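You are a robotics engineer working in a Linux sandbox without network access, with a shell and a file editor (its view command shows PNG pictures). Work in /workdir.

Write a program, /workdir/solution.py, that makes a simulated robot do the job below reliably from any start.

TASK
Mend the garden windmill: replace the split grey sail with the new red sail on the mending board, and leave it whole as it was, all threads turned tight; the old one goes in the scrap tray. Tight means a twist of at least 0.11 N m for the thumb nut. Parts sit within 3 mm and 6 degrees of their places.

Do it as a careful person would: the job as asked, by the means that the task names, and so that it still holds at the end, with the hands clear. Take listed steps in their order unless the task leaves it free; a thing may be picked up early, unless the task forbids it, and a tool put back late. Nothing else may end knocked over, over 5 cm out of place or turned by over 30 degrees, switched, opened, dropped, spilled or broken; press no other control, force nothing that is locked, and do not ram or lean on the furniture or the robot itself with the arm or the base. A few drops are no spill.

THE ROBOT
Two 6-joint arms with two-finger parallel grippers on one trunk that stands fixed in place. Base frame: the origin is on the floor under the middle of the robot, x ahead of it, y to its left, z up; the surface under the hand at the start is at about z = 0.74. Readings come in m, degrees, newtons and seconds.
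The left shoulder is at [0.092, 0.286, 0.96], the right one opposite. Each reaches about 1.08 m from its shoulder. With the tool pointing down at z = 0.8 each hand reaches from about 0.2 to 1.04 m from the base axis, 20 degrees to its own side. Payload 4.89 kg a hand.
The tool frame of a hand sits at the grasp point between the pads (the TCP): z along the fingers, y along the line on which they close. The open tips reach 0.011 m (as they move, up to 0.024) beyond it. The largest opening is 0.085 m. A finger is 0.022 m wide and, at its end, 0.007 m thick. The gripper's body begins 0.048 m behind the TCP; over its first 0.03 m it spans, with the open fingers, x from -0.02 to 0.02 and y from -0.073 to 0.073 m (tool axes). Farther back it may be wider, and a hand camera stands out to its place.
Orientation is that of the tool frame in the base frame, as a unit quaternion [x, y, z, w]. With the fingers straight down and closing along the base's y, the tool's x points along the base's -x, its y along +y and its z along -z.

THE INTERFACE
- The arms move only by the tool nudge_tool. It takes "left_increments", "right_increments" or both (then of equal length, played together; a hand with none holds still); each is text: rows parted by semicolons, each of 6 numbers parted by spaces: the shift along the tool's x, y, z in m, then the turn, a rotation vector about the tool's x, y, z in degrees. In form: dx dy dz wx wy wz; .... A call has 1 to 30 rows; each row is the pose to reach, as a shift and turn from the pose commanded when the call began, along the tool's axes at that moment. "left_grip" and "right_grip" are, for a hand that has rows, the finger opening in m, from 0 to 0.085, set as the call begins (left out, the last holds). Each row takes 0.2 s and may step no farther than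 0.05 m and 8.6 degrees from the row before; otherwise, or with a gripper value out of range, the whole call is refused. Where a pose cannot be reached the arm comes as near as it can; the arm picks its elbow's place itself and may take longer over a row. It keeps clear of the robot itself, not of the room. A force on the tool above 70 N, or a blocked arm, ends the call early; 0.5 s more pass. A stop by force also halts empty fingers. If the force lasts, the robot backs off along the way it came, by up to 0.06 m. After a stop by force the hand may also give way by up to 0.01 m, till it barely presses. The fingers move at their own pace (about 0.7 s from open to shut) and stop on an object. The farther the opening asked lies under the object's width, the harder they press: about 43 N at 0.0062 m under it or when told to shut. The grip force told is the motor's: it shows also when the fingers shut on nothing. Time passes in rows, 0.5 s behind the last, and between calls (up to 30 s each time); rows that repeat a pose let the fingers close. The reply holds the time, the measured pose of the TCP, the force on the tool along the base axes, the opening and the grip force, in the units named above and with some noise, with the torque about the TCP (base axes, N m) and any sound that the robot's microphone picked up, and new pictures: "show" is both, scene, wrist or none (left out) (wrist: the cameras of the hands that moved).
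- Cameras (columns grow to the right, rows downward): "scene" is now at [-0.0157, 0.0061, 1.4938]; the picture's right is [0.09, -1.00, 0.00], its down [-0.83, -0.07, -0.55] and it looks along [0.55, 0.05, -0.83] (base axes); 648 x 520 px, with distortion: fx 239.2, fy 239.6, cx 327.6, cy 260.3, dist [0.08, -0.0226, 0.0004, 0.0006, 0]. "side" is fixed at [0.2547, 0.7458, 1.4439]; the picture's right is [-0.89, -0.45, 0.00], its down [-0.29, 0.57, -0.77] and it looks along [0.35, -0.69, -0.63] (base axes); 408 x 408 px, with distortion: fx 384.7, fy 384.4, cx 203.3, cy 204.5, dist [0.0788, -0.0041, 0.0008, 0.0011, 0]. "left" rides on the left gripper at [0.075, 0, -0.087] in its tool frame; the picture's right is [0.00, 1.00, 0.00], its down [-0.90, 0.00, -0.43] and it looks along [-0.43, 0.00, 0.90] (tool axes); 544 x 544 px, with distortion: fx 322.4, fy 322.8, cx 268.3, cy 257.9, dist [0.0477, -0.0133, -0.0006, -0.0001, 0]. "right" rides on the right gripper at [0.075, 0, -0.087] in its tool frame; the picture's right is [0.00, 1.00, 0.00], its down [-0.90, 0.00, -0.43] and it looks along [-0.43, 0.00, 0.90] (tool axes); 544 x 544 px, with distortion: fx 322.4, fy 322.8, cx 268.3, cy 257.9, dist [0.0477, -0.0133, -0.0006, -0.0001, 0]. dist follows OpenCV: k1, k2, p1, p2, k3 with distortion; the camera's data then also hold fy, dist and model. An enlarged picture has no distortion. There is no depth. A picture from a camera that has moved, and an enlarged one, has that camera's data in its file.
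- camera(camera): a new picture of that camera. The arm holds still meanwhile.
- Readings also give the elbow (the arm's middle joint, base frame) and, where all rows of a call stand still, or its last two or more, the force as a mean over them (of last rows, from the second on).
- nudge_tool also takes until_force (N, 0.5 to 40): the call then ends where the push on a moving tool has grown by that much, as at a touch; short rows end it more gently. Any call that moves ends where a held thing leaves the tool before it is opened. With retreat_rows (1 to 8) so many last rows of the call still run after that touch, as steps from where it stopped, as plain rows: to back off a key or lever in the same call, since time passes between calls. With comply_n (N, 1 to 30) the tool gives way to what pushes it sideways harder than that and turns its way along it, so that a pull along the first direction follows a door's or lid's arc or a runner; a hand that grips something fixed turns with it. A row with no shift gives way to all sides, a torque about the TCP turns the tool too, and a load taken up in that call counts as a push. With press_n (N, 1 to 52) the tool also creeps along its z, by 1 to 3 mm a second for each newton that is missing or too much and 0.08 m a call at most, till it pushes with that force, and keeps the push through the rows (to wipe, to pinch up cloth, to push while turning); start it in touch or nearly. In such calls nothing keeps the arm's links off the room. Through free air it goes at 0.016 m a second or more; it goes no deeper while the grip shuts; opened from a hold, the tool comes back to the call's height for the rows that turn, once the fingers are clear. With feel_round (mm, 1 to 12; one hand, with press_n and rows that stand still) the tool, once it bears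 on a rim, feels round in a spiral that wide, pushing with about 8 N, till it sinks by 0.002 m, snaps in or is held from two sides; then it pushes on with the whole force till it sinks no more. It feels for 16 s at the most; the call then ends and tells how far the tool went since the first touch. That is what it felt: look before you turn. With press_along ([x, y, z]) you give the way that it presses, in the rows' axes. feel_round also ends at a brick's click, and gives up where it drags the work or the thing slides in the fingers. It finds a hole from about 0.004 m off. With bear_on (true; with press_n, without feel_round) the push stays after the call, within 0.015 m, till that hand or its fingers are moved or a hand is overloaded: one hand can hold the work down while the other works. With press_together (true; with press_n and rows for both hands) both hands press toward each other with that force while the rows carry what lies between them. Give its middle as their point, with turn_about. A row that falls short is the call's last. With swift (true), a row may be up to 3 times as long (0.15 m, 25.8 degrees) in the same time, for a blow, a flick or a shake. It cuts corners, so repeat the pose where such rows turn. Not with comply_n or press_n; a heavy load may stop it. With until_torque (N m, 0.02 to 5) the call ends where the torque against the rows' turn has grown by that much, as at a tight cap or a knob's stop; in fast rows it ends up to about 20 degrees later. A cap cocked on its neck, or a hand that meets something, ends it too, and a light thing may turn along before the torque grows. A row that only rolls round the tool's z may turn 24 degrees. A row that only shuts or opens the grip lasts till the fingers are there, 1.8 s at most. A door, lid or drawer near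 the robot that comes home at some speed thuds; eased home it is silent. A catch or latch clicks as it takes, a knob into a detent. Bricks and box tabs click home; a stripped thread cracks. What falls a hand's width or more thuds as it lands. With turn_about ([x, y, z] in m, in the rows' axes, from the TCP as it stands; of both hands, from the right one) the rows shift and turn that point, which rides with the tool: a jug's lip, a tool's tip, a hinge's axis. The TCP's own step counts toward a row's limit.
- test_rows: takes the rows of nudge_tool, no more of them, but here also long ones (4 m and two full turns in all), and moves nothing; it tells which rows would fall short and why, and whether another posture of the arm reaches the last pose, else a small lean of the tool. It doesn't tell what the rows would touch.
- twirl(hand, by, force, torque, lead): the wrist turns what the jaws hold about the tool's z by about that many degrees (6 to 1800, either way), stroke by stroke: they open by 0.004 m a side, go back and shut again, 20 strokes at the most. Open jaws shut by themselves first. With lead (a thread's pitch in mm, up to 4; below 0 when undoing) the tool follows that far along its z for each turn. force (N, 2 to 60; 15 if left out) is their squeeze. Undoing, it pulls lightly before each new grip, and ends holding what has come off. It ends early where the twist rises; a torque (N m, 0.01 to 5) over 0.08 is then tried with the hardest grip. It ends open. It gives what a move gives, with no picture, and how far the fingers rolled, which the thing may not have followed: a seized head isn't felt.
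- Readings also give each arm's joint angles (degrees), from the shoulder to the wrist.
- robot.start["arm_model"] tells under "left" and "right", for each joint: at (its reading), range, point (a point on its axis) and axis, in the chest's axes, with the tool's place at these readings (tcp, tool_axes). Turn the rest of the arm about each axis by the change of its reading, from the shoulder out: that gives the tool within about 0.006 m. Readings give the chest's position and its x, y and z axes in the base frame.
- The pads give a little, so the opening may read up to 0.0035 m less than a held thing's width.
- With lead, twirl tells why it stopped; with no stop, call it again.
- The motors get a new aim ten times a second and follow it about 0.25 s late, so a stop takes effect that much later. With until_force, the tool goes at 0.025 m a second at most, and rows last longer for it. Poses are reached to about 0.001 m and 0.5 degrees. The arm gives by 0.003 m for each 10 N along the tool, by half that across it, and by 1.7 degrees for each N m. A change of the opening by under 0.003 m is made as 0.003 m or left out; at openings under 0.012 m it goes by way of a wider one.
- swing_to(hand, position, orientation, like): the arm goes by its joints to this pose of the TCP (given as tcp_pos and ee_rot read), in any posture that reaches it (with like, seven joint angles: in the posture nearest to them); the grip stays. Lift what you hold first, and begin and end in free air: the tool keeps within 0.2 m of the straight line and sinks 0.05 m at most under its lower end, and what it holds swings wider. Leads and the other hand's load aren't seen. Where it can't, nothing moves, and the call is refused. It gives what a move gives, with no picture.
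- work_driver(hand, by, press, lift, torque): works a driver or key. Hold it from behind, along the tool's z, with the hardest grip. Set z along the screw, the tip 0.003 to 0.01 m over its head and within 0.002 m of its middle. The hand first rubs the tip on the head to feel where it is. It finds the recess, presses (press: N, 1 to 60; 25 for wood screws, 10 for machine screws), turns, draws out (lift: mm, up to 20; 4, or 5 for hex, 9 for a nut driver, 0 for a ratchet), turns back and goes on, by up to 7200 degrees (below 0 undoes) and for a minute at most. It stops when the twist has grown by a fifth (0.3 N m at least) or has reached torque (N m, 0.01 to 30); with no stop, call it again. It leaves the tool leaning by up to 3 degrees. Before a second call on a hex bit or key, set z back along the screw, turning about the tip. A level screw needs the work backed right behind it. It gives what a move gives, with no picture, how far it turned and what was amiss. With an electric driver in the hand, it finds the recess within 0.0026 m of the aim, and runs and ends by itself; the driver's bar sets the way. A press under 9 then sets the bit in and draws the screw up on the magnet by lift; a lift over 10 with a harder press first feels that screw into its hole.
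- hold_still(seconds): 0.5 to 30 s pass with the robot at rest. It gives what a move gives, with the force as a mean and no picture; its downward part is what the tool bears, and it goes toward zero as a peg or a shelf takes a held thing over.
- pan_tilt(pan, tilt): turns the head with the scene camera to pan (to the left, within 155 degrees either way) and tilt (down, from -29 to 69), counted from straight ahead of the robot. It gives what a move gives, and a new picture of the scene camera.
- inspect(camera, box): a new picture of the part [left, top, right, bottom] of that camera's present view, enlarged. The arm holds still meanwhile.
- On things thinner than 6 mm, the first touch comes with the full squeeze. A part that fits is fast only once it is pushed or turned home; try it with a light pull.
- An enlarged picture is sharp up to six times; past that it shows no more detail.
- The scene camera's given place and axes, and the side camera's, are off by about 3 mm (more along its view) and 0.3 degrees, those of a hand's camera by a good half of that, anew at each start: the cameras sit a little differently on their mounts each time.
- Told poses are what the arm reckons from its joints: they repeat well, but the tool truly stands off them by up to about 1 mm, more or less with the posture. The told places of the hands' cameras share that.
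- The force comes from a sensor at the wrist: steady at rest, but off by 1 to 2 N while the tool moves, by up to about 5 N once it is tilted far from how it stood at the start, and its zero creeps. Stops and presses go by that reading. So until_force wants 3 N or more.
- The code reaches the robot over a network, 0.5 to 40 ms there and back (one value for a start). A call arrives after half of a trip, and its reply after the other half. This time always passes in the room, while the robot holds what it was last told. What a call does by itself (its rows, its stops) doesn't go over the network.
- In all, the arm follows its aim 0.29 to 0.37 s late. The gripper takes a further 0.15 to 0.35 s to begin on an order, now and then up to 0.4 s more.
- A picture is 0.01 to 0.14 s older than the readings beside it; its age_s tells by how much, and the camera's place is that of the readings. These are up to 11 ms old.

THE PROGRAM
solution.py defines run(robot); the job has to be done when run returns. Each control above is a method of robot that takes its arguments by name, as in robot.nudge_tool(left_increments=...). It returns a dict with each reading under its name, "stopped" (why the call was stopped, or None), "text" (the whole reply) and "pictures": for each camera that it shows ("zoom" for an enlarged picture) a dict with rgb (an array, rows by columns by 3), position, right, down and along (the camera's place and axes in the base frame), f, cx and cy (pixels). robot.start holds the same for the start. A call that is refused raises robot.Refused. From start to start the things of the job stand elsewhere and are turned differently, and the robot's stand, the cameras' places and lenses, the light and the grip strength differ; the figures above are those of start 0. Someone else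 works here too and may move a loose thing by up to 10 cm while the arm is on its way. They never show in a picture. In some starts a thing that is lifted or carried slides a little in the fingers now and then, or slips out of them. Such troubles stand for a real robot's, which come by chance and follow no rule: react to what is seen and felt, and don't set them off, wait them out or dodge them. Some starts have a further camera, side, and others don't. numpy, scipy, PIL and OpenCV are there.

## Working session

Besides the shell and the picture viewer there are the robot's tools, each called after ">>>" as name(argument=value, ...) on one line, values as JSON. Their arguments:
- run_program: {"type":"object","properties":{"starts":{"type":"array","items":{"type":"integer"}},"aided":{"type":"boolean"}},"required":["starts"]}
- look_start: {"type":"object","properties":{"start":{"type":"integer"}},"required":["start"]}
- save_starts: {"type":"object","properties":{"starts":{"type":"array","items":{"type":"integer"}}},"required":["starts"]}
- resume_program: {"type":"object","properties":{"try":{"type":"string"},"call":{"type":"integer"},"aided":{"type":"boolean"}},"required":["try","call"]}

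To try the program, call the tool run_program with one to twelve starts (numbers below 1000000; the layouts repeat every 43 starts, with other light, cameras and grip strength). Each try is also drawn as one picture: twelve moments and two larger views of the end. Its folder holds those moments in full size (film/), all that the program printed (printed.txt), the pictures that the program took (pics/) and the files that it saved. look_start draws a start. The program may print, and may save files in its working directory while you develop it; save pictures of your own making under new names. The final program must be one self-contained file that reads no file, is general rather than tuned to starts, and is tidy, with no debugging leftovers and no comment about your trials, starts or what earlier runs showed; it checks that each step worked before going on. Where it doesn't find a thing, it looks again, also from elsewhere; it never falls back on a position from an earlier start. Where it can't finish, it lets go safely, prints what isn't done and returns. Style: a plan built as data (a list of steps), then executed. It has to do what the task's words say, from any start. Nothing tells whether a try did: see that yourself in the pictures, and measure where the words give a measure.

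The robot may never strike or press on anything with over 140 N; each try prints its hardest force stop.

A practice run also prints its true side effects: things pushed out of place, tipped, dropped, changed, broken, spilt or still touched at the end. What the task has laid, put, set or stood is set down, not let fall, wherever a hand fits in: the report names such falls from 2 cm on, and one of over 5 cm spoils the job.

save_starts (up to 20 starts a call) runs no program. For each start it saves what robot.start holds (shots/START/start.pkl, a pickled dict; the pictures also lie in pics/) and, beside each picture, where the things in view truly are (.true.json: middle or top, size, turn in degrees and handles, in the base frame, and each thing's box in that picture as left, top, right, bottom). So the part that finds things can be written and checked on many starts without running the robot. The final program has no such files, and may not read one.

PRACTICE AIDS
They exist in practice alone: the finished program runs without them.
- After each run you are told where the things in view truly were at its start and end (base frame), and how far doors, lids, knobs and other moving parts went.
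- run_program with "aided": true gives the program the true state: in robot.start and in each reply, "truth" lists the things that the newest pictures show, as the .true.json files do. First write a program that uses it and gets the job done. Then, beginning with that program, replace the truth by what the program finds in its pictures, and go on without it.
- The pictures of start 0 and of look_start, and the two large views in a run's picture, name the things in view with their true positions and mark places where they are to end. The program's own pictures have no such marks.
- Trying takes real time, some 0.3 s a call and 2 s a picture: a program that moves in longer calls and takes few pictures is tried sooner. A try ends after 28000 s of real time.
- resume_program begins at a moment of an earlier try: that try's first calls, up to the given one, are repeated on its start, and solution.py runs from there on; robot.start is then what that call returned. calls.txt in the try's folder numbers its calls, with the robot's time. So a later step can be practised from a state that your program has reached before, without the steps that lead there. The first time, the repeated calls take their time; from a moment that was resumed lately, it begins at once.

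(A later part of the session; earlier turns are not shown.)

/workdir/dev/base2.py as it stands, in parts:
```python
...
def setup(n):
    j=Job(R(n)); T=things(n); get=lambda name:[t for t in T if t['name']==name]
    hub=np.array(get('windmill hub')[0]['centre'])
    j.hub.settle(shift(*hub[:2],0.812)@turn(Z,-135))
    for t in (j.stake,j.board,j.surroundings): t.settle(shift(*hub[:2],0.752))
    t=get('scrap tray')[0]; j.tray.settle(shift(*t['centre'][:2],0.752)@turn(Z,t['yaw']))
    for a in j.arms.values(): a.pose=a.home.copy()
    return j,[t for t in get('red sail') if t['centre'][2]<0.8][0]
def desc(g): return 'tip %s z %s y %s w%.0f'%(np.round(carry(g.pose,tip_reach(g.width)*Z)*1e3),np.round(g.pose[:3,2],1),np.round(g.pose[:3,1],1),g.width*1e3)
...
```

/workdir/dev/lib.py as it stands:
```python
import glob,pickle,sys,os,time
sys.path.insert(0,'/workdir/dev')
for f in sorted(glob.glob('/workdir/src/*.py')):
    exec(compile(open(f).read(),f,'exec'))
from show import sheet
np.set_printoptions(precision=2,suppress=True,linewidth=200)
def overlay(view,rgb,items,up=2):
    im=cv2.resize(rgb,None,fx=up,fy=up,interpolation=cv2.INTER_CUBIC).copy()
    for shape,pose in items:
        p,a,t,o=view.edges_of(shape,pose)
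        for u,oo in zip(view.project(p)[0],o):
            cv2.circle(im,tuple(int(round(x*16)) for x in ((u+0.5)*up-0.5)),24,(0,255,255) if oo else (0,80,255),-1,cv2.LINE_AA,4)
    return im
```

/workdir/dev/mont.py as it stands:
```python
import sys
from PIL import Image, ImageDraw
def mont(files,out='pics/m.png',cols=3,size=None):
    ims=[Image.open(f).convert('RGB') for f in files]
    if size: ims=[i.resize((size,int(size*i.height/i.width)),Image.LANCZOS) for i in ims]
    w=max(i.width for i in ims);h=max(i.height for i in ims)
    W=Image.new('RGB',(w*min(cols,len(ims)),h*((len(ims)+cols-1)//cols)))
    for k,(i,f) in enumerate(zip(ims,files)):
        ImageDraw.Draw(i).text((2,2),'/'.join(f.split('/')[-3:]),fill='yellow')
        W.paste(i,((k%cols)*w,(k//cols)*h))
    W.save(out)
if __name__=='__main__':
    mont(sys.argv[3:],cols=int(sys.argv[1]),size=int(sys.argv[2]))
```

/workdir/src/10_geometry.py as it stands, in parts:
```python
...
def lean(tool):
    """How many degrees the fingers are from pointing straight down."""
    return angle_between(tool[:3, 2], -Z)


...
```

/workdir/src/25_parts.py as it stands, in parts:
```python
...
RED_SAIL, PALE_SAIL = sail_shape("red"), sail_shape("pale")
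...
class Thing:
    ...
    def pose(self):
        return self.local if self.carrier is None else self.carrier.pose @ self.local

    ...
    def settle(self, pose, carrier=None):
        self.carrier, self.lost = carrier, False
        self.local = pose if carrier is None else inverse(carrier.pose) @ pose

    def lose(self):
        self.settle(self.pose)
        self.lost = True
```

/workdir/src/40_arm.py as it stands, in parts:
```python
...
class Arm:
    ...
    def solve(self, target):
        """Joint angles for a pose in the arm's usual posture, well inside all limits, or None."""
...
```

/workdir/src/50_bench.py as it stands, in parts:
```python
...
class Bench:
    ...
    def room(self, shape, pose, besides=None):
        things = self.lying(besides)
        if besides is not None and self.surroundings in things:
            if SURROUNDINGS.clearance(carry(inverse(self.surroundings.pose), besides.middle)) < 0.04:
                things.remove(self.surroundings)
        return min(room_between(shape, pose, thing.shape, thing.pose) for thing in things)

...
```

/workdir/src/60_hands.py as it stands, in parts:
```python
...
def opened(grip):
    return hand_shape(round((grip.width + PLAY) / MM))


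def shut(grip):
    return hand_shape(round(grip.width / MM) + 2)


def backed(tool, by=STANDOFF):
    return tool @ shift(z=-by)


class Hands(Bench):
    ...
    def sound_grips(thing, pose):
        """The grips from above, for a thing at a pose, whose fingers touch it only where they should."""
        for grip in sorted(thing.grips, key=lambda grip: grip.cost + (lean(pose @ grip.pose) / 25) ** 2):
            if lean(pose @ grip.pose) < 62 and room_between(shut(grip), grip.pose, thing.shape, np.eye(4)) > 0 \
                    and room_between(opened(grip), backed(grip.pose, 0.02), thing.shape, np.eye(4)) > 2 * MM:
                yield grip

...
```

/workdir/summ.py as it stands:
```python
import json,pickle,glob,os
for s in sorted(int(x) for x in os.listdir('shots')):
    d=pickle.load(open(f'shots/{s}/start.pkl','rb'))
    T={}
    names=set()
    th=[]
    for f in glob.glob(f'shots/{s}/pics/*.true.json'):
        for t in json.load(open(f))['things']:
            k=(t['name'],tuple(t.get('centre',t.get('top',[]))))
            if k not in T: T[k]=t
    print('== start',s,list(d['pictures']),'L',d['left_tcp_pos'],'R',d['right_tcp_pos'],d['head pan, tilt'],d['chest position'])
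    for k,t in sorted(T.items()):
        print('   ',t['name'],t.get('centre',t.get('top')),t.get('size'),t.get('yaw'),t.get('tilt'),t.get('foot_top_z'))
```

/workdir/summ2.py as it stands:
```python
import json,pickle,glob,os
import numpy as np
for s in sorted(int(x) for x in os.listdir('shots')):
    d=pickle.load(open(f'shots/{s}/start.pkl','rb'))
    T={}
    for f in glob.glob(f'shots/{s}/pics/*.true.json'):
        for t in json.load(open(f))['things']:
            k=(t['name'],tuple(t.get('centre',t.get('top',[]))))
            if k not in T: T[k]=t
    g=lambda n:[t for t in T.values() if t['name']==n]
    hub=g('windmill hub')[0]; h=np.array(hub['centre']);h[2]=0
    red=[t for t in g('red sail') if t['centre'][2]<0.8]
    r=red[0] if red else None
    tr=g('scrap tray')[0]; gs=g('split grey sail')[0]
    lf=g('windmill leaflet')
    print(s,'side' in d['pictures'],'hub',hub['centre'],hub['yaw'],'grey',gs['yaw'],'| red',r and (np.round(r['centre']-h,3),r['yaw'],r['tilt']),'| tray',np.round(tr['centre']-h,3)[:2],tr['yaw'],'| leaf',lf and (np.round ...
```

```bash
cd /workdir && awk '/STEP fit the new sail/{f=1} f{print}' runs/016_start13/log.txt | cut -c1-220 | head -60
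```

```text
STEP fit the new sail call 144 clock 283.8 real 444
  #145 t288 nudge r r15  p [ 468.8 -479.  1080.3] f [0.1 0.4 0.5] mz -0.03 g 85.1 j6 -27.0  
     agree 0.91 [146] <- recognise
     agree 0.91 [146] <- recognise
     agree 0.79 [146] <- recognise
     agree 0.79 [146] <- recognise
     agree 0.92 [146] <- recognise
     agree 0.58 [146] <- recognise
     agree 0.59 [146] <- recognise
     agree 0.63 [146] <- recognise
  #147 t300 nudge r r10 {'grip': 0.085} p [ 512.5 -305.4  866.3] f [ 0.1 -0.4  1.4] mz 0.0 g 85.1 j6 44.9  
  #149 t304 nudge r r20 {'grip': 0.085} p [ 521.5 -331.4  865.6] f [-0.4 -0.3  1.2] mz 0.0 g 85.1 j6 -78.1  
     agree 0.96 [148, 150] <- recognise
     agree 0.96 [148, 150] <- recognise
     agree 0.21 [148, 150] <- recognise
     agree 0.25 [148, 150] <- recognise
     agree 0.25 [148, 150] <- recognise
     agree 0.96 [148, 150] <- recognise
     agree 0.26 [148, 150] <- recognise
     agree 0.28 [148, 150] <- recognise
    SET new red sail <- confirm [ 525.33 -319.52  761.24] [-110.6   -1.7  -89.6] err [ 0.33  0.48 -1.76] d  
  #151 t314 nudge r r29 {'grip': 0.042} p [ 539.7 -266.4  823.6] f [-0.3 -0.1  0.8] mz 0.0 g 42.5 j6 113.8  
     agree 1.00 [152] <- recheck
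    SET new red sail <- recheck [ 525.29 -319.7   761.24] [-110.6   -1.7  -89.6] err [ 0.29  0.3  -1.76] d [-0.02 -0.19  0.  ] 
  #153 t316 nudge r r3  p [ 539.5 -267.5  800.7] f [ 0.3 -0.6  0.5] mz -0.01 g 42.5 j6 113.7  
  #154 t317 nudge r r6 {'until_force': 6} p [ 539.7 -268.3  779.4] f [0.2 0.  1. ] mz 0.01 g 42.5 j6 113.4  
  #155 t319 nudge r r3 {'grip': 0.0235} p [ 539.7 -268.3  779. ] f [ 0.12 -0.24  0.99] mz 0.0 g 30.0 j6 113.4  
    SET new red sail <- seize [ 525.69 -319.88  761.61] [-110.4   -2.   -89.4] err [ 0.69  0.12 -1.39] d [ 0.17 -0.09  0.13] inhand [ 0.    3.   17.71] [-90.  -0.  -0.]
  #156 t320 nudge r r2  p [ 539.7 -268.3  779. ] f [ 0.13 -0.24  1.01] mz 0.0 g 30.0 j6 113.4  
  #157 t323 nudge r r9  p [ 539.4 -268.4  818.6] f [ 0.  -0.5 -0.3] mz -0.04 g 30.0 j6 113.4  
     agree 0.82 [158] <- see_held
    SET new red sail <- see_held [ 524.18 -320.26  800.12] [-110.4   -1.6  -89.2] err [ 0.18 -0.26 -1.88] d [-1.2  -0.33 -0.78] inhand [-0.7   1.98 18.5 ] [-89.8   0.2   0.1]
  #159 t324 nudge r r25  p [ 539.7 -266.6  922.7] f [-0.2 -0.2  0. ] mz -0.02 g 23.3 j6 111.2 STOP 6 (right hand): the held thing left the tool; the commanded pose is now the measured one 
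    SET new red sail <- lose [ 526.31 -318.89  903.88] [-108.3   -1.3  -89.6] err [ -27.69 -123.89  134.88] d [0. 0. 0.] 
TROUBLE Trouble('the new red sail has left the fingers')
  #160 t326 hold_ r r1 {'seconds': 0.5} p [ 539.8 -266.7  922.4] f [-0.13 -0.22  0.05] mz -0.02 g 23.3 j6 111.2  
  #161 t326 hold_ r r1 {'seconds': 0.5} p [ 539.8 -266.7  922.4] f [-0.12 -0.28  0.09] mz -0.02 g 23.3 j6 111.2  
  #162 t328 nudge r r3 {'grip': 0.036} p [ 539.8 -266.7  922.4] f [-0.12 -0.24  0.03] mz -0.02 g 36.3 j6 111.2  
  #163 t330 nudge r r6  p [ 539.3 -265.4  953. ] f [-0.2 -0.4 -1. ] mz -0.03 g 36.3 j6 111.3  
STEP fit the new sail call 163 clock 330.0 real 497
  #164 t334 nudge r r17  p [ 468.7 -478.5 1081.2] f [ 0.   0.1 -0.1] mz -0.03 g 36.3 j6 -27.1  
     agree 0.93 [165] <- recognise
     agree 0.70 [165] <- recognise
     agree 0.93 [165] <- recognise
     agree 0.42 [165] <- recognise
     agree 0.50 [165] <- recognise
     agree 0.54 [165] <- recognise
     agree 0.93 [165] <- recognise
     agree 0.49 [165] <- recognise
  #166 t340 nudge r r12 {'grip': 0.085} p [ 543.2 -186.3  864.7] f [ 0.2 -0.2  0.5] mz -0.01 g 85.1 j6 47.1  
  #168 t345 nudge r r20 {'grip': 0.085} p [ 558.7 -208.9  865.9] f [-0.1 -1.   1. ] mz 0.0 g 85.1 j6 -75.6  
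     agree 0.95 [167, 169] <- recognise
     agree 0.95 [167, 169] <- recognise
     agree 0.74 [167, 169] <- recognise
     agree 0.95 [167, 169] <- recognise
     agree 0.95 [167, 169] <- recognise
     agree 0.95 [167, 169] <- recognise
     agree 0.95 [167, 169] <- recognise
     agree 0.74 [167, 169] <- recognise
    SET new red sail <- confirm [ 553.58 -194.14  768.06] [-110.8   -8.2  -89.3] err [-0.42  0.86 -0.94] d [  29.22  123.53 -142.03] 
```

```bash
cd /workdir && python3 dev/mont.py 3 500 runs/016_start4/fit_130_0.jpg runs/016_start4/fit_132_0.jpg runs/016_start4/fit_134_0.jpg; cat runs/016_start13/printed.txt; python3 summ2.py 2>/dev/null | head -50
```

```text
fit the new sail: the new red sail has left the fingers
The windmill is mended.
0 True hub [0.51, 0.17, 0.8] -45.0 grey -135.0 | red (array([-0.14 , -0.316,  0.756]), -151.0, 21) | tray [ 0.072 -0.166] -134.0 | leaf (array([0.363, 0.073]), -88.0) set()
1 True hub [0.66, 0.02, 0.8] -45.0 grey -135.0 | red (array([-0.123, -0.273,  0.772]), 56.0, 23) | tray [ 0.023 -0.185] 93.0 | leaf [] set()
2 True hub [0.66, 0.02, 0.8] -45.0 grey -135.0 | red (array([-0.137, -0.296,  0.756]), -175.0, 22) | tray [ 0.09  -0.245] -90.0 | leaf [] set()
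3 True hub [0.66, 0.12, 0.8] -45.0 grey -135.0 | red (array([-0.054, -0.308,  0.761]), -177.0, 20) | tray [ 0.027 -0.208] -1.0 | leaf (array([0.345, 0.097]), -84.0) set()
4 True hub [0.56, 0.17, 0.8] -45.0 grey -135.0 | red (array([-0.122, -0.287,  0.76 ]), 124.0, 43) | tray [ 0.065 -0.16 ] 102.0 | leaf [] set()
5 True hub [0.56, 0.17, 0.8] -45.0 grey -135.0 | red (array([-0.055, -0.317,  0.758]), -120.0, 32) | tray [ 0.09  -0.245] -90.0 | leaf (array([0.301, 0.029]), -94.0) set()
6 True hub [0.61, 0.17, 0.8] -45.0 grey -135.0 | red (array([-0.126, -0.235,  0.762]), -39.0, 17) | tray [ 0.039 -0.18 ] -72.0 | leaf [] set()
7 True hub [0.56, -0.03, 0.8] -45.0 grey -135.0 | red (array([-0.135, -0.273,  0.761]), 129.0, 58) | tray [ 0.081 -0.165] -69.0 | leaf (array([0.31, 0.07]), -83.0) set()
8 True hub [0.66, 0.12, 0.8] -45.0 grey -135.0 | red (array([-0.161, -0.081,  0.752]), -90.0, 8) | tray [ 0.052 -0.136] -23.0 | leaf [] set()
9 True hub [0.61, 0.12, 0.8] -45.0 grey -135.0 | red (array([-0.15 , -0.277,  0.755]), 60.0, 28) | tray [ 0.039 -0.205] 125.0 | leaf [] set()
10 True hub [0.71, 0.07, 0.8] -45.0 grey -135.0 | red (array([-0.138, -0.268,  0.758]), 134.0, 33) | tray [ 0.05  -0.165] -121.0 | leaf [] set()
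11 True hub [0.61, 0.02, 0.8] -45.0 grey -135.0 | red (array([-0.166, -0.296,  0.751]), -86.0, 10) | tray [ 0.035 -0.2  ] -93.0 | leaf (array([0.358, 0.038]), -100.0) set()
12 True hub [0.51, 0.07, 0.8] -45.0 grey -135.0 | red (array([-0.114, -0.273,  0.761]), -56.0, 20) | tray [ 0.064 -0.185] -6.0 | leaf (array([0.306, 0.005]), -84.0) set()
13 True hub [0.61, 0.02, 0.8] -45.0 grey -135.0 | red (array([-0.085, -0.34 ,  0.763]), -110.0, 90) | tray [ 0.09  -0.245] -90.0 | leaf [] set()
14 True hub [0.61, 0.02, 0.8] -45.0 grey -135.0 | red (array([-0.137, -0.309,  0.758]), -107.0, 32) | tray [ 0.049 -0.212] -96.0 | leaf [] set()
15 True hub [0.61, 0.12, 0.8] -45.0 grey -135.0 | red (array([-0.164, -0.112,  0.752]), -84.0, 7) | tray [ 0.047 -0.209] 100.0 | leaf [] set()
16 True hub [0.51, 0.17, 0.8] -45.0 grey -135.0 | red (array([-0.09 , -0.236,  0.776]), -90.0, 0) | tray [ 0.09  -0.245] -90.0 | leaf (array([0.309, 0.036]), -95.0) set()
17 True hub [0.56, 0.17, 0.8] -45.0 grey -135.0 | red (array([-0.09 , -0.236,  0.776]), -90.0, 0) | tray [ 0.043 -0.172] -13.0 | leaf (array([0.334, 0.112]), -87.0) set()
18 True hub [0.56, 0.07, 0.8] -45.0 grey -135.0 | red (array([-0.091, -0.296,  0.762]), -162.0, 34) | tray [ 0.055 -0.157] 94.0 | leaf (array([ 0.296, -0.021]), -88.0) set()
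19 True hub [0.61, 0.02, 0.8] -45.0 grey -135.0 | red (array([-0.08 , -0.312,  0.759]), -47.0, 18) | tray [ 0.09  -0.245] -90.0 | leaf [] set()
20 True hub [0.56, 0.07, 0.8] -45.0 grey -135.0 | red (array([-0.036, -0.292,  0.762]), 45.0, 34) | tray [ 0.064 -0.14 ] -2.0 | leaf [] set()
21 True hub [0.56, 0.02, 0.8] -45.0 grey -135.0 | red (array([-0.088, -0.255,  0.762]), -3.0, 28) | tray [ 0.093 -0.145] -68.0 | leaf [] set()
22 True hub [0.61, -0.03, 0.8] -45.0 grey -135.0 | red (array([-0.104, -0.325,  0.757]), -33.0, 16) | tray [ 0.041 -0.142] -2.0 | leaf [] set()
23 True hub [0.71, 0.17, 0.8] -45.0 grey -135.0 | red (array([-0.084, -0.323,  0.757]), -110.0, 27) | tray [ 0.04  -0.144] 31.0 | leaf [] set()
24 True hub [0.71, 0.02, 0.8] -45.0 grey -135.0 | red (array([-0.063, -0.31 ,  0.762]), -30.0, 34) | tray [ 0.09  -0.245] -90.0 | leaf [] set()
25 True hub [0.56, -0.03, 0.8] -45.0 grey -135.0 | red (array([-0.097, -0.3  ,  0.756]), 78.0, 18) | tray [ 0.063 -0.157] 8.0 | leaf (array([0.357, 0.034]), -94.0) set()
26 True hub [0.56, 0.07, 0.8] -45.0 grey -135.0 | red (array([-0.073, -0.257,  0.767]), 58.0, 14) | tray [ 0.09  -0.245] -90.0 | leaf (array([0.297, 0.008]), -92.0) set()
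27 True hub [0.71, 0.12, 0.8] -45.0 grey -135.0 | red (array([-0.09 , -0.236,  0.776]), -90.0, 0) | tray [ 0.051 -0.198] -103.0 | leaf [] set()
28 True hub [0.61, 0.02, 0.8] -45.0 grey -135.0 | red (array([-0.133, -0.31 ,  0.756]), -155.0, 22) | tray [ 0.047 -0.212] 175.0 | leaf [] set()
29 True hub [0.66, 0.02, 0.8] -45.0 grey -135.0 | red (array([-0.129, -0.3  ,  0.756]), 36.0, 18) | tray [ 0.043 -0.159] -80.0 | leaf [] set()
30 True hub [0.71, 0.02, 0.8] -45.0 grey -135.0 | red (array([-0.115, -0.309,  0.759]), -63.0, 22) | tray [ 0.064 -0.185] 67.0 | leaf [] set()
31 True hub [0.71, 0.12, 0.8] -45.0 grey -135.0 | red (array([-0.11 , -0.326,  0.756]), -43.0, 19) | tray [ 0.062 -0.181] 6.0 | leaf [] set()
32 True hub [0.66, 0.02, 0.8] -45.0 grey -135.0 | red (array([-0.161, -0.223,  0.756]), -107.0, 20) | tray [ 0.035 -0.187] 17.0 | leaf [] set()
33 True hub [0.66, 0.07, 0.8] -45.0 grey -135.0 | red (array([-0.165, -0.239,  0.755]), -76.0, 28) | tray [ 0.019 -0.247] -67.0 | leaf [] set()
34 True hub [0.56, 0.02, 0.8] -45.0 grey -135.0 | red (array([-0.135, -0.279,  0.756]), -55.0, 18) | tray [ 0.025 -0.208] -78.0 | leaf [] set()
35 True hub [0.56, 0.17, 0.8] -45.0 grey -135.0 | red (array([-0.056, -0.323,  0.757]), -42.0, 18) | tray [ 0.075 -0.165] 2.0 | leaf (array([0.302, 0.099]), -91.0) set()
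36 True hub [0.61, -0.03, 0.8] -45.0 grey -135.0 | red (array([-0.102, -0.25 ,  0.76 ]), -172.0, 26) | tray [ 0.09  -0.245] -90.0 | leaf [] set()
37 True hub [0.71, 0.07, 0.8] -45.0 grey -135.0 | red (array([-0.149, -0.2  ,  0.763]), 107.0, 90) | tray [ 0.076 -0.136] -163.0 | leaf [] set()
38 True hub [0.56, 0.07, 0.8] -45.0 grey -135.0 | red (array([-0.109, -0.229,  0.776]), -55.0, 10) | tray [ 0.09  -0.245] -90.0 | leaf (array([0.313, 0.127]), -97.0) set()
39 True hub [0.61, 0.02, 0.8] -45.0 grey -135.0 | red (array([-0.122, -0.12 ,  0.765]), -163.0, 170) | tray [ 0.09  -0.245] -90.0 | leaf (array([0.323, 0.038]), -100.0) set()
40 True hub [0.71, -0.03, 0.8] -45.0 grey -135.0 | red (array([-0.068, -0.202,  0.776]), 6.0, 0) | tray [ 0.09  -0.245] -90.0 | leaf [] set()
41 True hub [0.56, 0.12, 0.8] -45.0 grey -135.0 | red (array([-0.073, -0.272,  0.762]), -30.0, 34) | tray [ 0.09  -0.245] -90.0 | leaf (array([0.323, 0.045]), -92.0) set()
42 True hub [0.61, -0.03, 0.8] -45.0 grey -135.0 | red (array([-0.134, -0.229,  0.761]), 124.0, 58) | tray [ 0.09  -0.245] -90.0 | leaf [] set()
43 True hub [0.51, 0.17, 0.8] -45.0 grey -135.0 | red (array([-0.14 , -0.316,  0.756]), -151.0, 21) | tray [ 0.072 -0.166] -134.0 | leaf [] set()
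44 True hub [0.66, 0.02, 0.8] -45.0 grey -135.0 | red (array([-0.123, -0.273,  0.772]), 56.0, 23) | tray [ 0.023 -0.185] 93.0 | leaf [] set()
45 True hub [0.66, 0.02, 0.8] -45.0 grey -135.0 | red (array([-0.137, -0.296,  0.756]), -175.0, 22) | tray [ 0.09  -0.245] -90.0 | leaf [] set()
86 True hub [0.51, 0.17, 0.8] -45.0 grey -135.0 | red (array([-0.14 , -0.316,  0.756]), -151.0, 21) | tray [ 0.072 -0.166] -134.0 | leaf (array([0.363, 0.073]), -88.0) set()
```

View /workdir/pics/m.png

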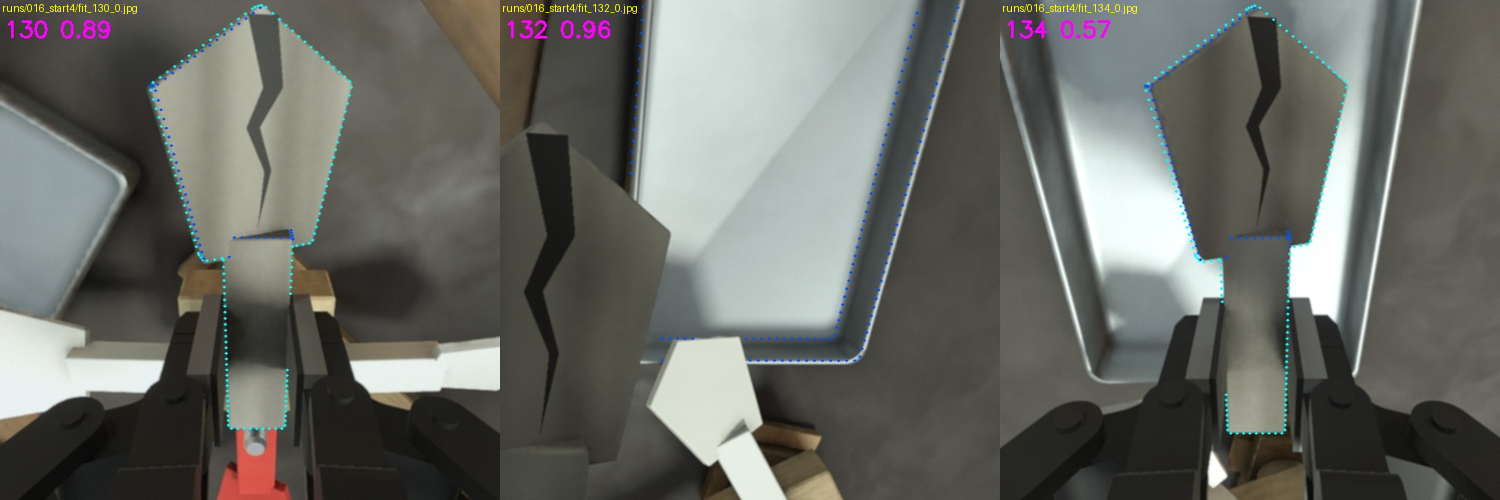

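```bash
cd /workdir && python3 dev/mont.py 3 500 runs/016_start4/fit_143_0.jpg runs/016_start4/fit_145_0.jpg runs/016_start4/fit_147_0.jpg
```

```text
(no output)
```

View /workdir/pics/m.png

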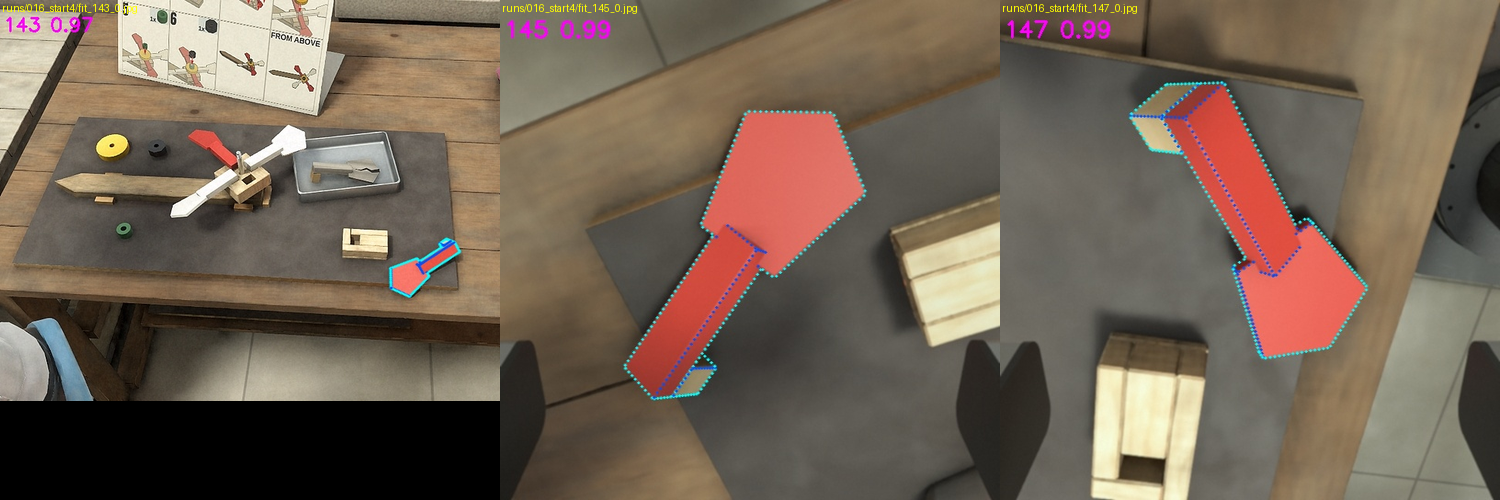

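```bash
cd /workdir && cat > dev/t4.py <<'E'
exec(open('dev/base2.py').read())
j,red=setup(4); print(red)
for name in ('nut','bead','disc','old sail'): j.parts[name].lose()
th=j.parts['new sail']; P=np.eye(4); P[:3,:3]=Rotation.from_euler('ZYX',(124,12.5,-42),degrees=True).as_matrix(); P[:3,3]=np.array([438.66,-117.08,761.12])*1e-3-P[:3,:3]@RED_SAIL.middle
th.settle(P); arm=j.arms['right']
for g in j.sound_grips(th,th.pose):
    T=th.pose@g.pose
    r=[j.room(s,a,th)*1e3 for s,a in ((shut(g),T),(opened(g),T),(opened(g),backed(T,.02)))]
    if r[0]>-1: print(desc(g),'lean %.0f'%lean(T),np.round(r,1),[a.solve(T) is not None for a in j.arms.values()])
E
python3 dev/t4.py | head -60
```

```text
{'name': 'red sail', 'centre': [0.438, -0.117, 0.76], 'size': [0.118, 0.048, 0.036], 'yaw': 124.0, 'tilt': 43, 'foot_top_z': [0.719, 0.802], 'box': [218, 326, 279, 355]}
tip [31.  0.  1.] z [ 0.3  0.  -1. ] y [0. 1. 0.] w18 lean 41 [ 1.6  0.2 -0. ] [True, True]
tip [38.  0.  1.] z [ 0.3  0.  -1. ] y [0. 1. 0.] w18 lean 41 [ 0.1 -1.7  4.8] [True, True]
tip [38.  0.  1.] z [ 0.3  0.  -1. ] y [ 0. -1. -0.] w18 lean 41 [-0.8 -1.7  2.9] [True, True]
tip [30.  0.  1.] z [ 0.  0. -1.] y [0. 1. 0.] w18 lean 43 [ 1.  -1.8 11.5] [False, True]
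tip [30.  0.  1.] z [ 0.  0. -1.] y [ 0. -1. -0.] w18 lean 43 [ 1.  -1.8 11.2] [True, True]
tip [37.  0.  1.] z [ 0.  0. -1.] y [0. 1. 0.] w18 lean 43 [-0.9 -3.7 10.8] [False, True]
tip [37.  0.  1.] z [ 0.  0. -1.] y [ 0. -1. -0.] w18 lean 43 [-0.9 -3.7 10.8] [True, True]
tip [31.  0.  4.] z [ 0.3  0.  -1. ] y [0. 1. 0.] w18 lean 41 [ 2.1  2.1 -1.4] [True, True]
tip [38.  0.  4.] z [ 0.3  0.  -1. ] y [0. 1. 0.] w18 lean 41 [2.5 1.  4. ] [True, True]
tip [38.  0.  4.] z [ 0.3  0.  -1. ] y [ 0. -1. -0.] w18 lean 41 [-0.1 -0.1  4. ] [True, True]
tip [30.  0.  4.] z [ 0.  0. -1.] y [0. 1. 0.] w18 lean 43 [ 3.2  0.4 13.5] [False, True]
tip [30.  0.  4.] z [ 0.  0. -1.] y [ 0. -1. -0.] w18 lean 43 [ 3.2  0.4 11.2] [True, True]
tip [37.  0.  4.] z [ 0.  0. -1.] y [0. 1. 0.] w18 lean 43 [ 1.7 -1.2 12.3] [False, True]
tip [37.  0.  4.] z [ 0.  0. -1.] y [ 0. -1. -0.] w18 lean 43 [ 1.7 -1.2 12.3] [True, True]
tip [ 1.  2. -3.] z [0.3 1.  0. ] y [ 0. -0.  1.] w30 lean 47 [-0.3 -3.2 10.6] [True, True]
tip [ 1.  2. -3.] z [0.3 1.  0. ] y [ 0. -0. -1.] w30 lean 47 [-0.3 -3.2 10.6] [True, True]
tip [29.  0.  1.] z [-0.3  0.  -1. ] y [0. 1. 0.] w18 lean 50 [-0.6 -3.4  8.3] [True, True]
tip [29.  0.  1.] z [-0.3  0.  -1. ] y [ 0. -1. -0.] w18 lean 50 [-0.6 -3.4  8.3] [True, True]
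tip [29.  0.  4.] z [-0.3  0.  -1. ] y [0. 1. 0.] w18 lean 50 [ 1.4 -1.5 10.3] [True, True]
tip [29.  0.  4.] z [-0.3  0.  -1. ] y [ 0. -1. -0.] w18 lean 50 [ 1.4 -1.5 10.3] [True, True]
tip [36.  0.  4.] z [-0.3  0.  -1. ] y [0. 1. 0.] w18 lean 50 [-0.2 -3.   9.3] [True, True]
tip [36.  0.  4.] z [-0.3  0.  -1. ] y [ 0. -1. -0.] w18 lean 50 [-0.2 -3.   9.3] [True, True]
tip [29.  0.  4.] z [-0.5  0.  -0.9] y [0. 1. 0.] w18 lean 59 [-0.4 -3.3  7.1] [True, True]
tip [29.  0.  4.] z [-0.5  0.  -0.9] y [ 0. -1. -0.] w18 lean 59 [-0.4 -3.3  7.1] [True, True]
```

```bash
cd /workdir && python3 dev/summ.py 016 20; awk '/STEP fit the new sail/{f=1} /STEP put the yellow/{f=0} f{print}' runs/016_start16/log.txt | grep -v "recognise" | cut -c1-200 | head -60
```

```text
016_start1 ['END clock 597.5 real 836'] twist 0.21 LOW see_held@130=0.52 recheck@183=0.00
   #158 sail touch; #182 [put the green bead bac] 'the green bead is no longer where it was')
016_start13 ['END clock 642.3 real 929'] twist 0.18 LOW reach_nu@20=0.64 see_held@137=0.49 mount@237=0.61
   #113 moved yellow disc recheck [ 3.4  -0.54  0.  ]; #159 [fit the new sail] 'the new red sail has left the fingers'); #180 moved new red sail see_held [0.5  3.38 1.17]; #195 sail touch; #214 spiral; #233 spiral
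016_start16 ['END clock 615.0 real 850'] twist 0.19 LOW see_held@144=0.48 recheck@167=0.64 recheck@186=0.01
   #171 sail touch; #175 sail touch; #179 sail touch; #185 [put the yellow disc ba] 'the yellow disc is no longer where it was'); #211 spiral
016_start23 ['END clock 587.4 real 813'] twist 0.16 LOW discard@140=0.61
   #90 moved green bead see_held [-0.35  0.    3.19]; #161 sail touch
016_start39 ['END clock 613.0 real 901'] twist 0.17 LOW see_held@130=0.43 recheck@163=0.64
   #115 err scrap tray confirm [ 0.04 -2.96 -1.66]; #127 err scrap tray recheck [ 0.06 -2.57 -1.66]; #135 err scrap tray recheck [-1.06 -2.47 -1.66]; #167 sail touch; #169 err windmill recheck [-1.62 -1.73 -1.41]; #180 err windmill recheck [-1.48 -1.85 -1.41]; #198 err windmill recheck [-2.07 -2.6  -1.41]; #204 spiral; #232 err windmill recheck [-1.25 -1.96 -1.41]
016_start4 ['END clock 344.8 real 513'] twist  LOW see_held@134=0.57 discard@141=0.59
   #119 err scrap tray confirm [ 2.58 -1.47  0.07]; #131 err scrap tray recheck [ 3.33 -1.05  0.07]; #139 err scrap tray recheck [ 2.5  -0.6   0.07]; #146 [fit the new sail] 'no hand can take hold of the new red sail'); #156 [fit the new sail] 'no hand can take hold of the new red sail'); #166 [fit the new sail] 'no hand can take hold of the new red sail')
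STEP fit the new sail call 151 clock 296.7 real 445
  #152 t301 nudge r r15  p [ 470.4 -479.5 1080.1] f [0.5 0.3 0. ] mz 0.01 g 85.1 j6 -27.4  
  #154 t313 nudge r r15 {'grip': 0.085} p [411.8 -60.2 865.8] f [0.2 0.  0.8] mz 0.04 g 85.1 j6 46.2  
  #156 t318 nudge r r21 {'grip': 0.085} p [431.  -79.2 866.2] f [ 0.2 -0.1  0.8] mz 0.02 g 85.1 j6 -77.0  
    SET new red sail <- confirm [419.6  -66.19 775.66] [-89.9  -0.   -0.3] err [-0.4  -0.19 -0.34] d  
  #158 t322 nudge r r5 {'grip': 0.03} p [419.6 -43.7 849.9] f [0.2 0.6 0.7] mz 0.02 g 30.1 j6 -58.5  
     agree 0.99 [159] <- recheck
    SET new red sail <- recheck [419.5  -66.34 775.66] [-89.9  -0.   -0.3] err [-0.5  -0.34 -0.34] d [-0.15 -0.15  0.  ] 
  #160 t323 nudge r r3  p [419.6 -44.4 826.4] f [0.4 0.  1. ] mz 0.04 g 30.1 j6 -59.1  
  #161 t325 nudge r r6 {'until_force': 6} p [418.7 -44.5 804.1] f [ 0.6 -0.1  0.6] mz 0.02 g 30.1 j6 -58.6  
  #162 t327 nudge r r3 {'grip': 0.0115} p [419.7 -44.2 804.6] f [2.31 0.45 0.71] mz -0.07 g 17.8 j6 -58.7  
    SET new red sail <- seize [420.13 -66.52 775.87] [-90.    0.   -0.3] err [ 1.13 -0.52 -1.13] d [ 0.75 -0.18  0.25] inhand [-30.    -0.    28.39] [ -0.   0. 180.]
  #163 t328 nudge r r2  p [419.6 -42.7 805.6] f [ 2.1 -3.3  0.5] mz 0.01 g 17.8 j6 -57.3  
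  #164 t331 nudge r r8  p [419. -42. 844.] f [ 0.1  0.1 -0.4] mz -0.02 g 17.8 j6 -57.2  
     agree 0.92 [165] <- see_held
    SET new red sail <- see_held [418.14 -64.8  817.2 ] [-90.1  -3.2   1.1] err [-0.86  0.2   0.2 ] d [-1.19  1.05  0.65] inhand [-31.01   1.19  27.69] [  0.1   2.4 179.9]
  #166 t334 nudge r r12  p [599.8 162.4 927.2] f [-0.2 -0.1 -0.2] mz 0.01 g 17.8 j6 -7.8  
     agree 0.64 [167] <- recheck
    SET windmill <- recheck [507.77 171.04 799.7 ] [-135.9    0.     0. ] err [-0.23  1.04 -0.3 ] d [-1.1   1.64  0.  ] 
  #168 t336 nudge r r8  p [472.4 135.4 869.9] f [0.2 0.2 0.4] mz 0.02 g 17.8 j6 -2.6  
     agree 0.89 [169] <- see_held
    SET new red sail <- see_held [456.12 120.43 841.68] [-135.8   -0.4    0.5] err [-0.88 -0.57 -0.32] d [-0.71 -1.34 -0.64] inhand [-29.57   0.72  28.32] [  0.8   3.1 179.9]
  #170 t338 nudge r r3  p [473.6 136.6 861. ] f [0.6 0.3 0.7] mz 0.01 g 17.8 j6 -2.8  
  #171 t340 nudge r r19 {'until_force': 4.0} p [473.4 136.4 855.5] f [ 0.4  0.3 -0.2] mz 0.03 g 17.8 j6 -2.8 STOP 7 (right hand): touch 
  #172 t341 nudge r r3  p [473.4 136.3 869.7] f [ 0.4 -0.2 -0.4] mz 0.0 g 17.8 j6 -2.7  
     agree 0.91 [173] <- see_held
    SET new red sail <- see_held [456.87 121.63 841.55] [-135.7   -0.1    0.1] err [-0.13 -0.37 -0.45] d [-0.28  0.07  0.13] inhand [-29.42   0.97  28.19] [  0.9   2.9 179.9]
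  #174 t342 nudge r r3  p [473.4 136.5 860.5] f [0.5 0.  0.7] mz 0.04 g 17.8 j6 -2.7  
  #175 t344 nudge r r19 {'until_force': 4.0} p [473.6 136.4 854.6] f [0.5 0.1 0.1] mz 0.01 g 17.8 j6 -2.8 STOP 6 (right hand): touch 
  #176 t345 nudge r r3  p [473.9 136.5 870.1] f [ 0.4  0.  -0.1] mz 0.0 g 17.8 j6 -2.3  
     agree 0.89 [177] <- see_held
    SET new red sail <- see_held [457.05 122.1  841.93] [-136.2   -0.    -0.1] err [-0.95  0.1  -0.07] d [-0.23  0.16  0.06] inhand [-29.36   1.25  28.14] [  -0.8   -2.7 -179.9]
  #178 t346 nudge r r3  p [473.7 135.7 861.1] f [ 0.6 -0.4  0.4] mz 0.03 g 17.8 j6 -2.3  
  #179 t351 nudge r r19 {'until_force': 4.0} p [473.9 136.1 839.6] f [ 0.9 -0.1  1.7] mz 0.02 g 17.8 j6 -2.3 STOP 18 (right hand): touch 
    SET new red sail <- release [457.1  121.72 811.39] [-136.2    0.1   -0. ] err [-0.9  -0.28 -0.61] d [0. 0. 0.] 
  #180 t352 nudge r r3 {'grip': 0.03} p [473.9 136.1 839.6] f [ 0.71 -0.29  0.88] mz 0.01 g 30.1 j6 -2.3  
  #181 t355 nudge r r7  p [473.4 134.5 884.1] f [ 0.7  0.  -0.1] mz 0.0 g 30.1 j6 -2.4  
     agree 0.89 [182] <- recheck
    SET windmill <- recheck [508.2  170.17 799.7 ] [-137.1    0.     0. ] err [-0.8  -0.83 -0.3 ] d [ 0.43 -0.87  0.  ] 
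    SET new red sail <- mount [456.97 121.09 810.55] [-135.8    2.4    0. ] err [-0.03  0.09  0.55] d [-0.37 -0.43  1.22] 
     agree 1.00 [183] <- mount
    SET new red sail <- mount [456.4  122.03 810.16] [-137.1    2.5    0. ] err [-0.6   1.03  0.16] d [ 0.21  0.1  -0.27] 
```

```bash
cd /workdir && ls runs/016_start16/fit_167* runs/016_start39/fit_163* runs/016_start13/fit_237* runs/016_start13/fit_020*; python3 dev/mont.py 3 520 runs/016_start16/fit_167_0.jpg runs/016_start39/fit_163_0.jpg runs/016_start16/fit_182_0.jpg runs/016_start13/fit_237_0.jpg runs/016_start13/fit_020_1.jpg runs/016_start39/fit_198_0.jpg
```

```text
runs/016_start13/fit_020_0.jpg
runs/016_start13/fit_020_1.jpg
runs/016_start13/fit_237_0.jpg
runs/016_start16/fit_167_0.jpg
runs/016_start39/fit_163_0.jpgTraceback (most recent call last):
  File "/workdir/dev/mont.py", line 13, in <module>
    mont(sys.argv[3:],cols=int(sys.argv[1]),size=int(sys.argv[2]))
    ~~~~^^^^^^^^^^^^^^^^^^^^^^^^^^^^^^^^^^^^^^^^^^^^^^^^^^^^^^^^^^
  File "/workdir/dev/mont.py", line 4, in mont
    ims=[Image.open(f).convert('RGB') for f in files]
         ~~~~~~~~~~^^^
    fp = builtins.open(filename, "rb")
FileNotFoundError: [Errno 2] No such file or directory: 'runs/016_start39/fit_198_0.jpg'
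```

View /workdir/pics/m.png

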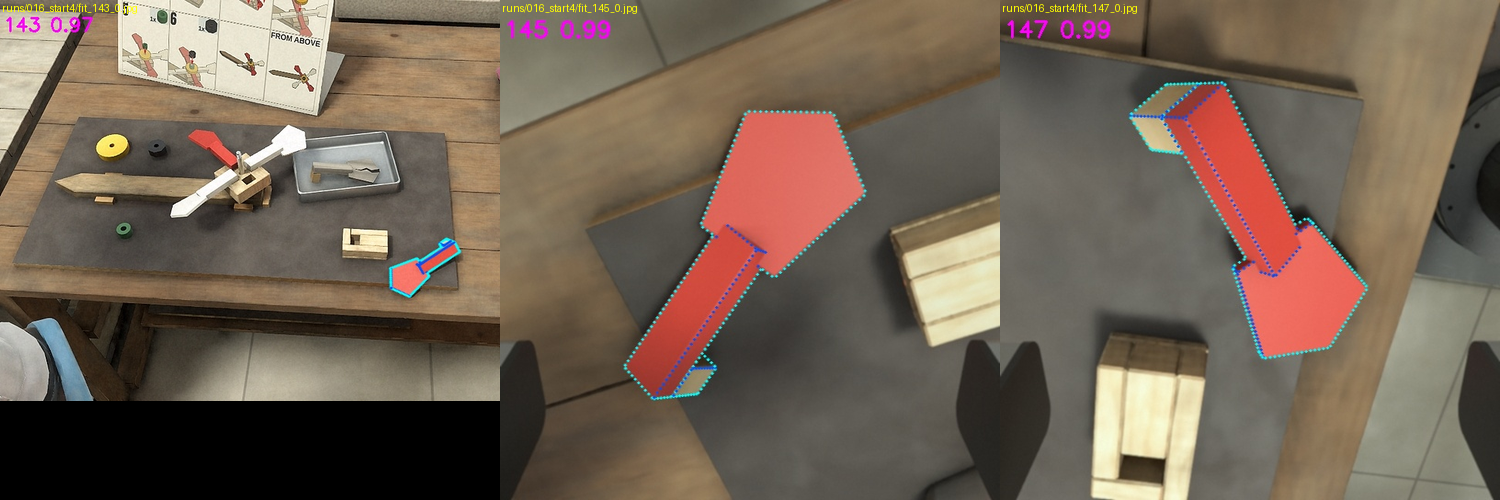

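```bash
cd /workdir && python3 dev/mont.py 2 640 runs/016_start16/fit_167_0.jpg runs/016_start39/fit_163_0.jpg runs/016_start13/fit_237_0.jpg runs/016_start13/fit_020_1.jpg
```

```text
(no output)
```

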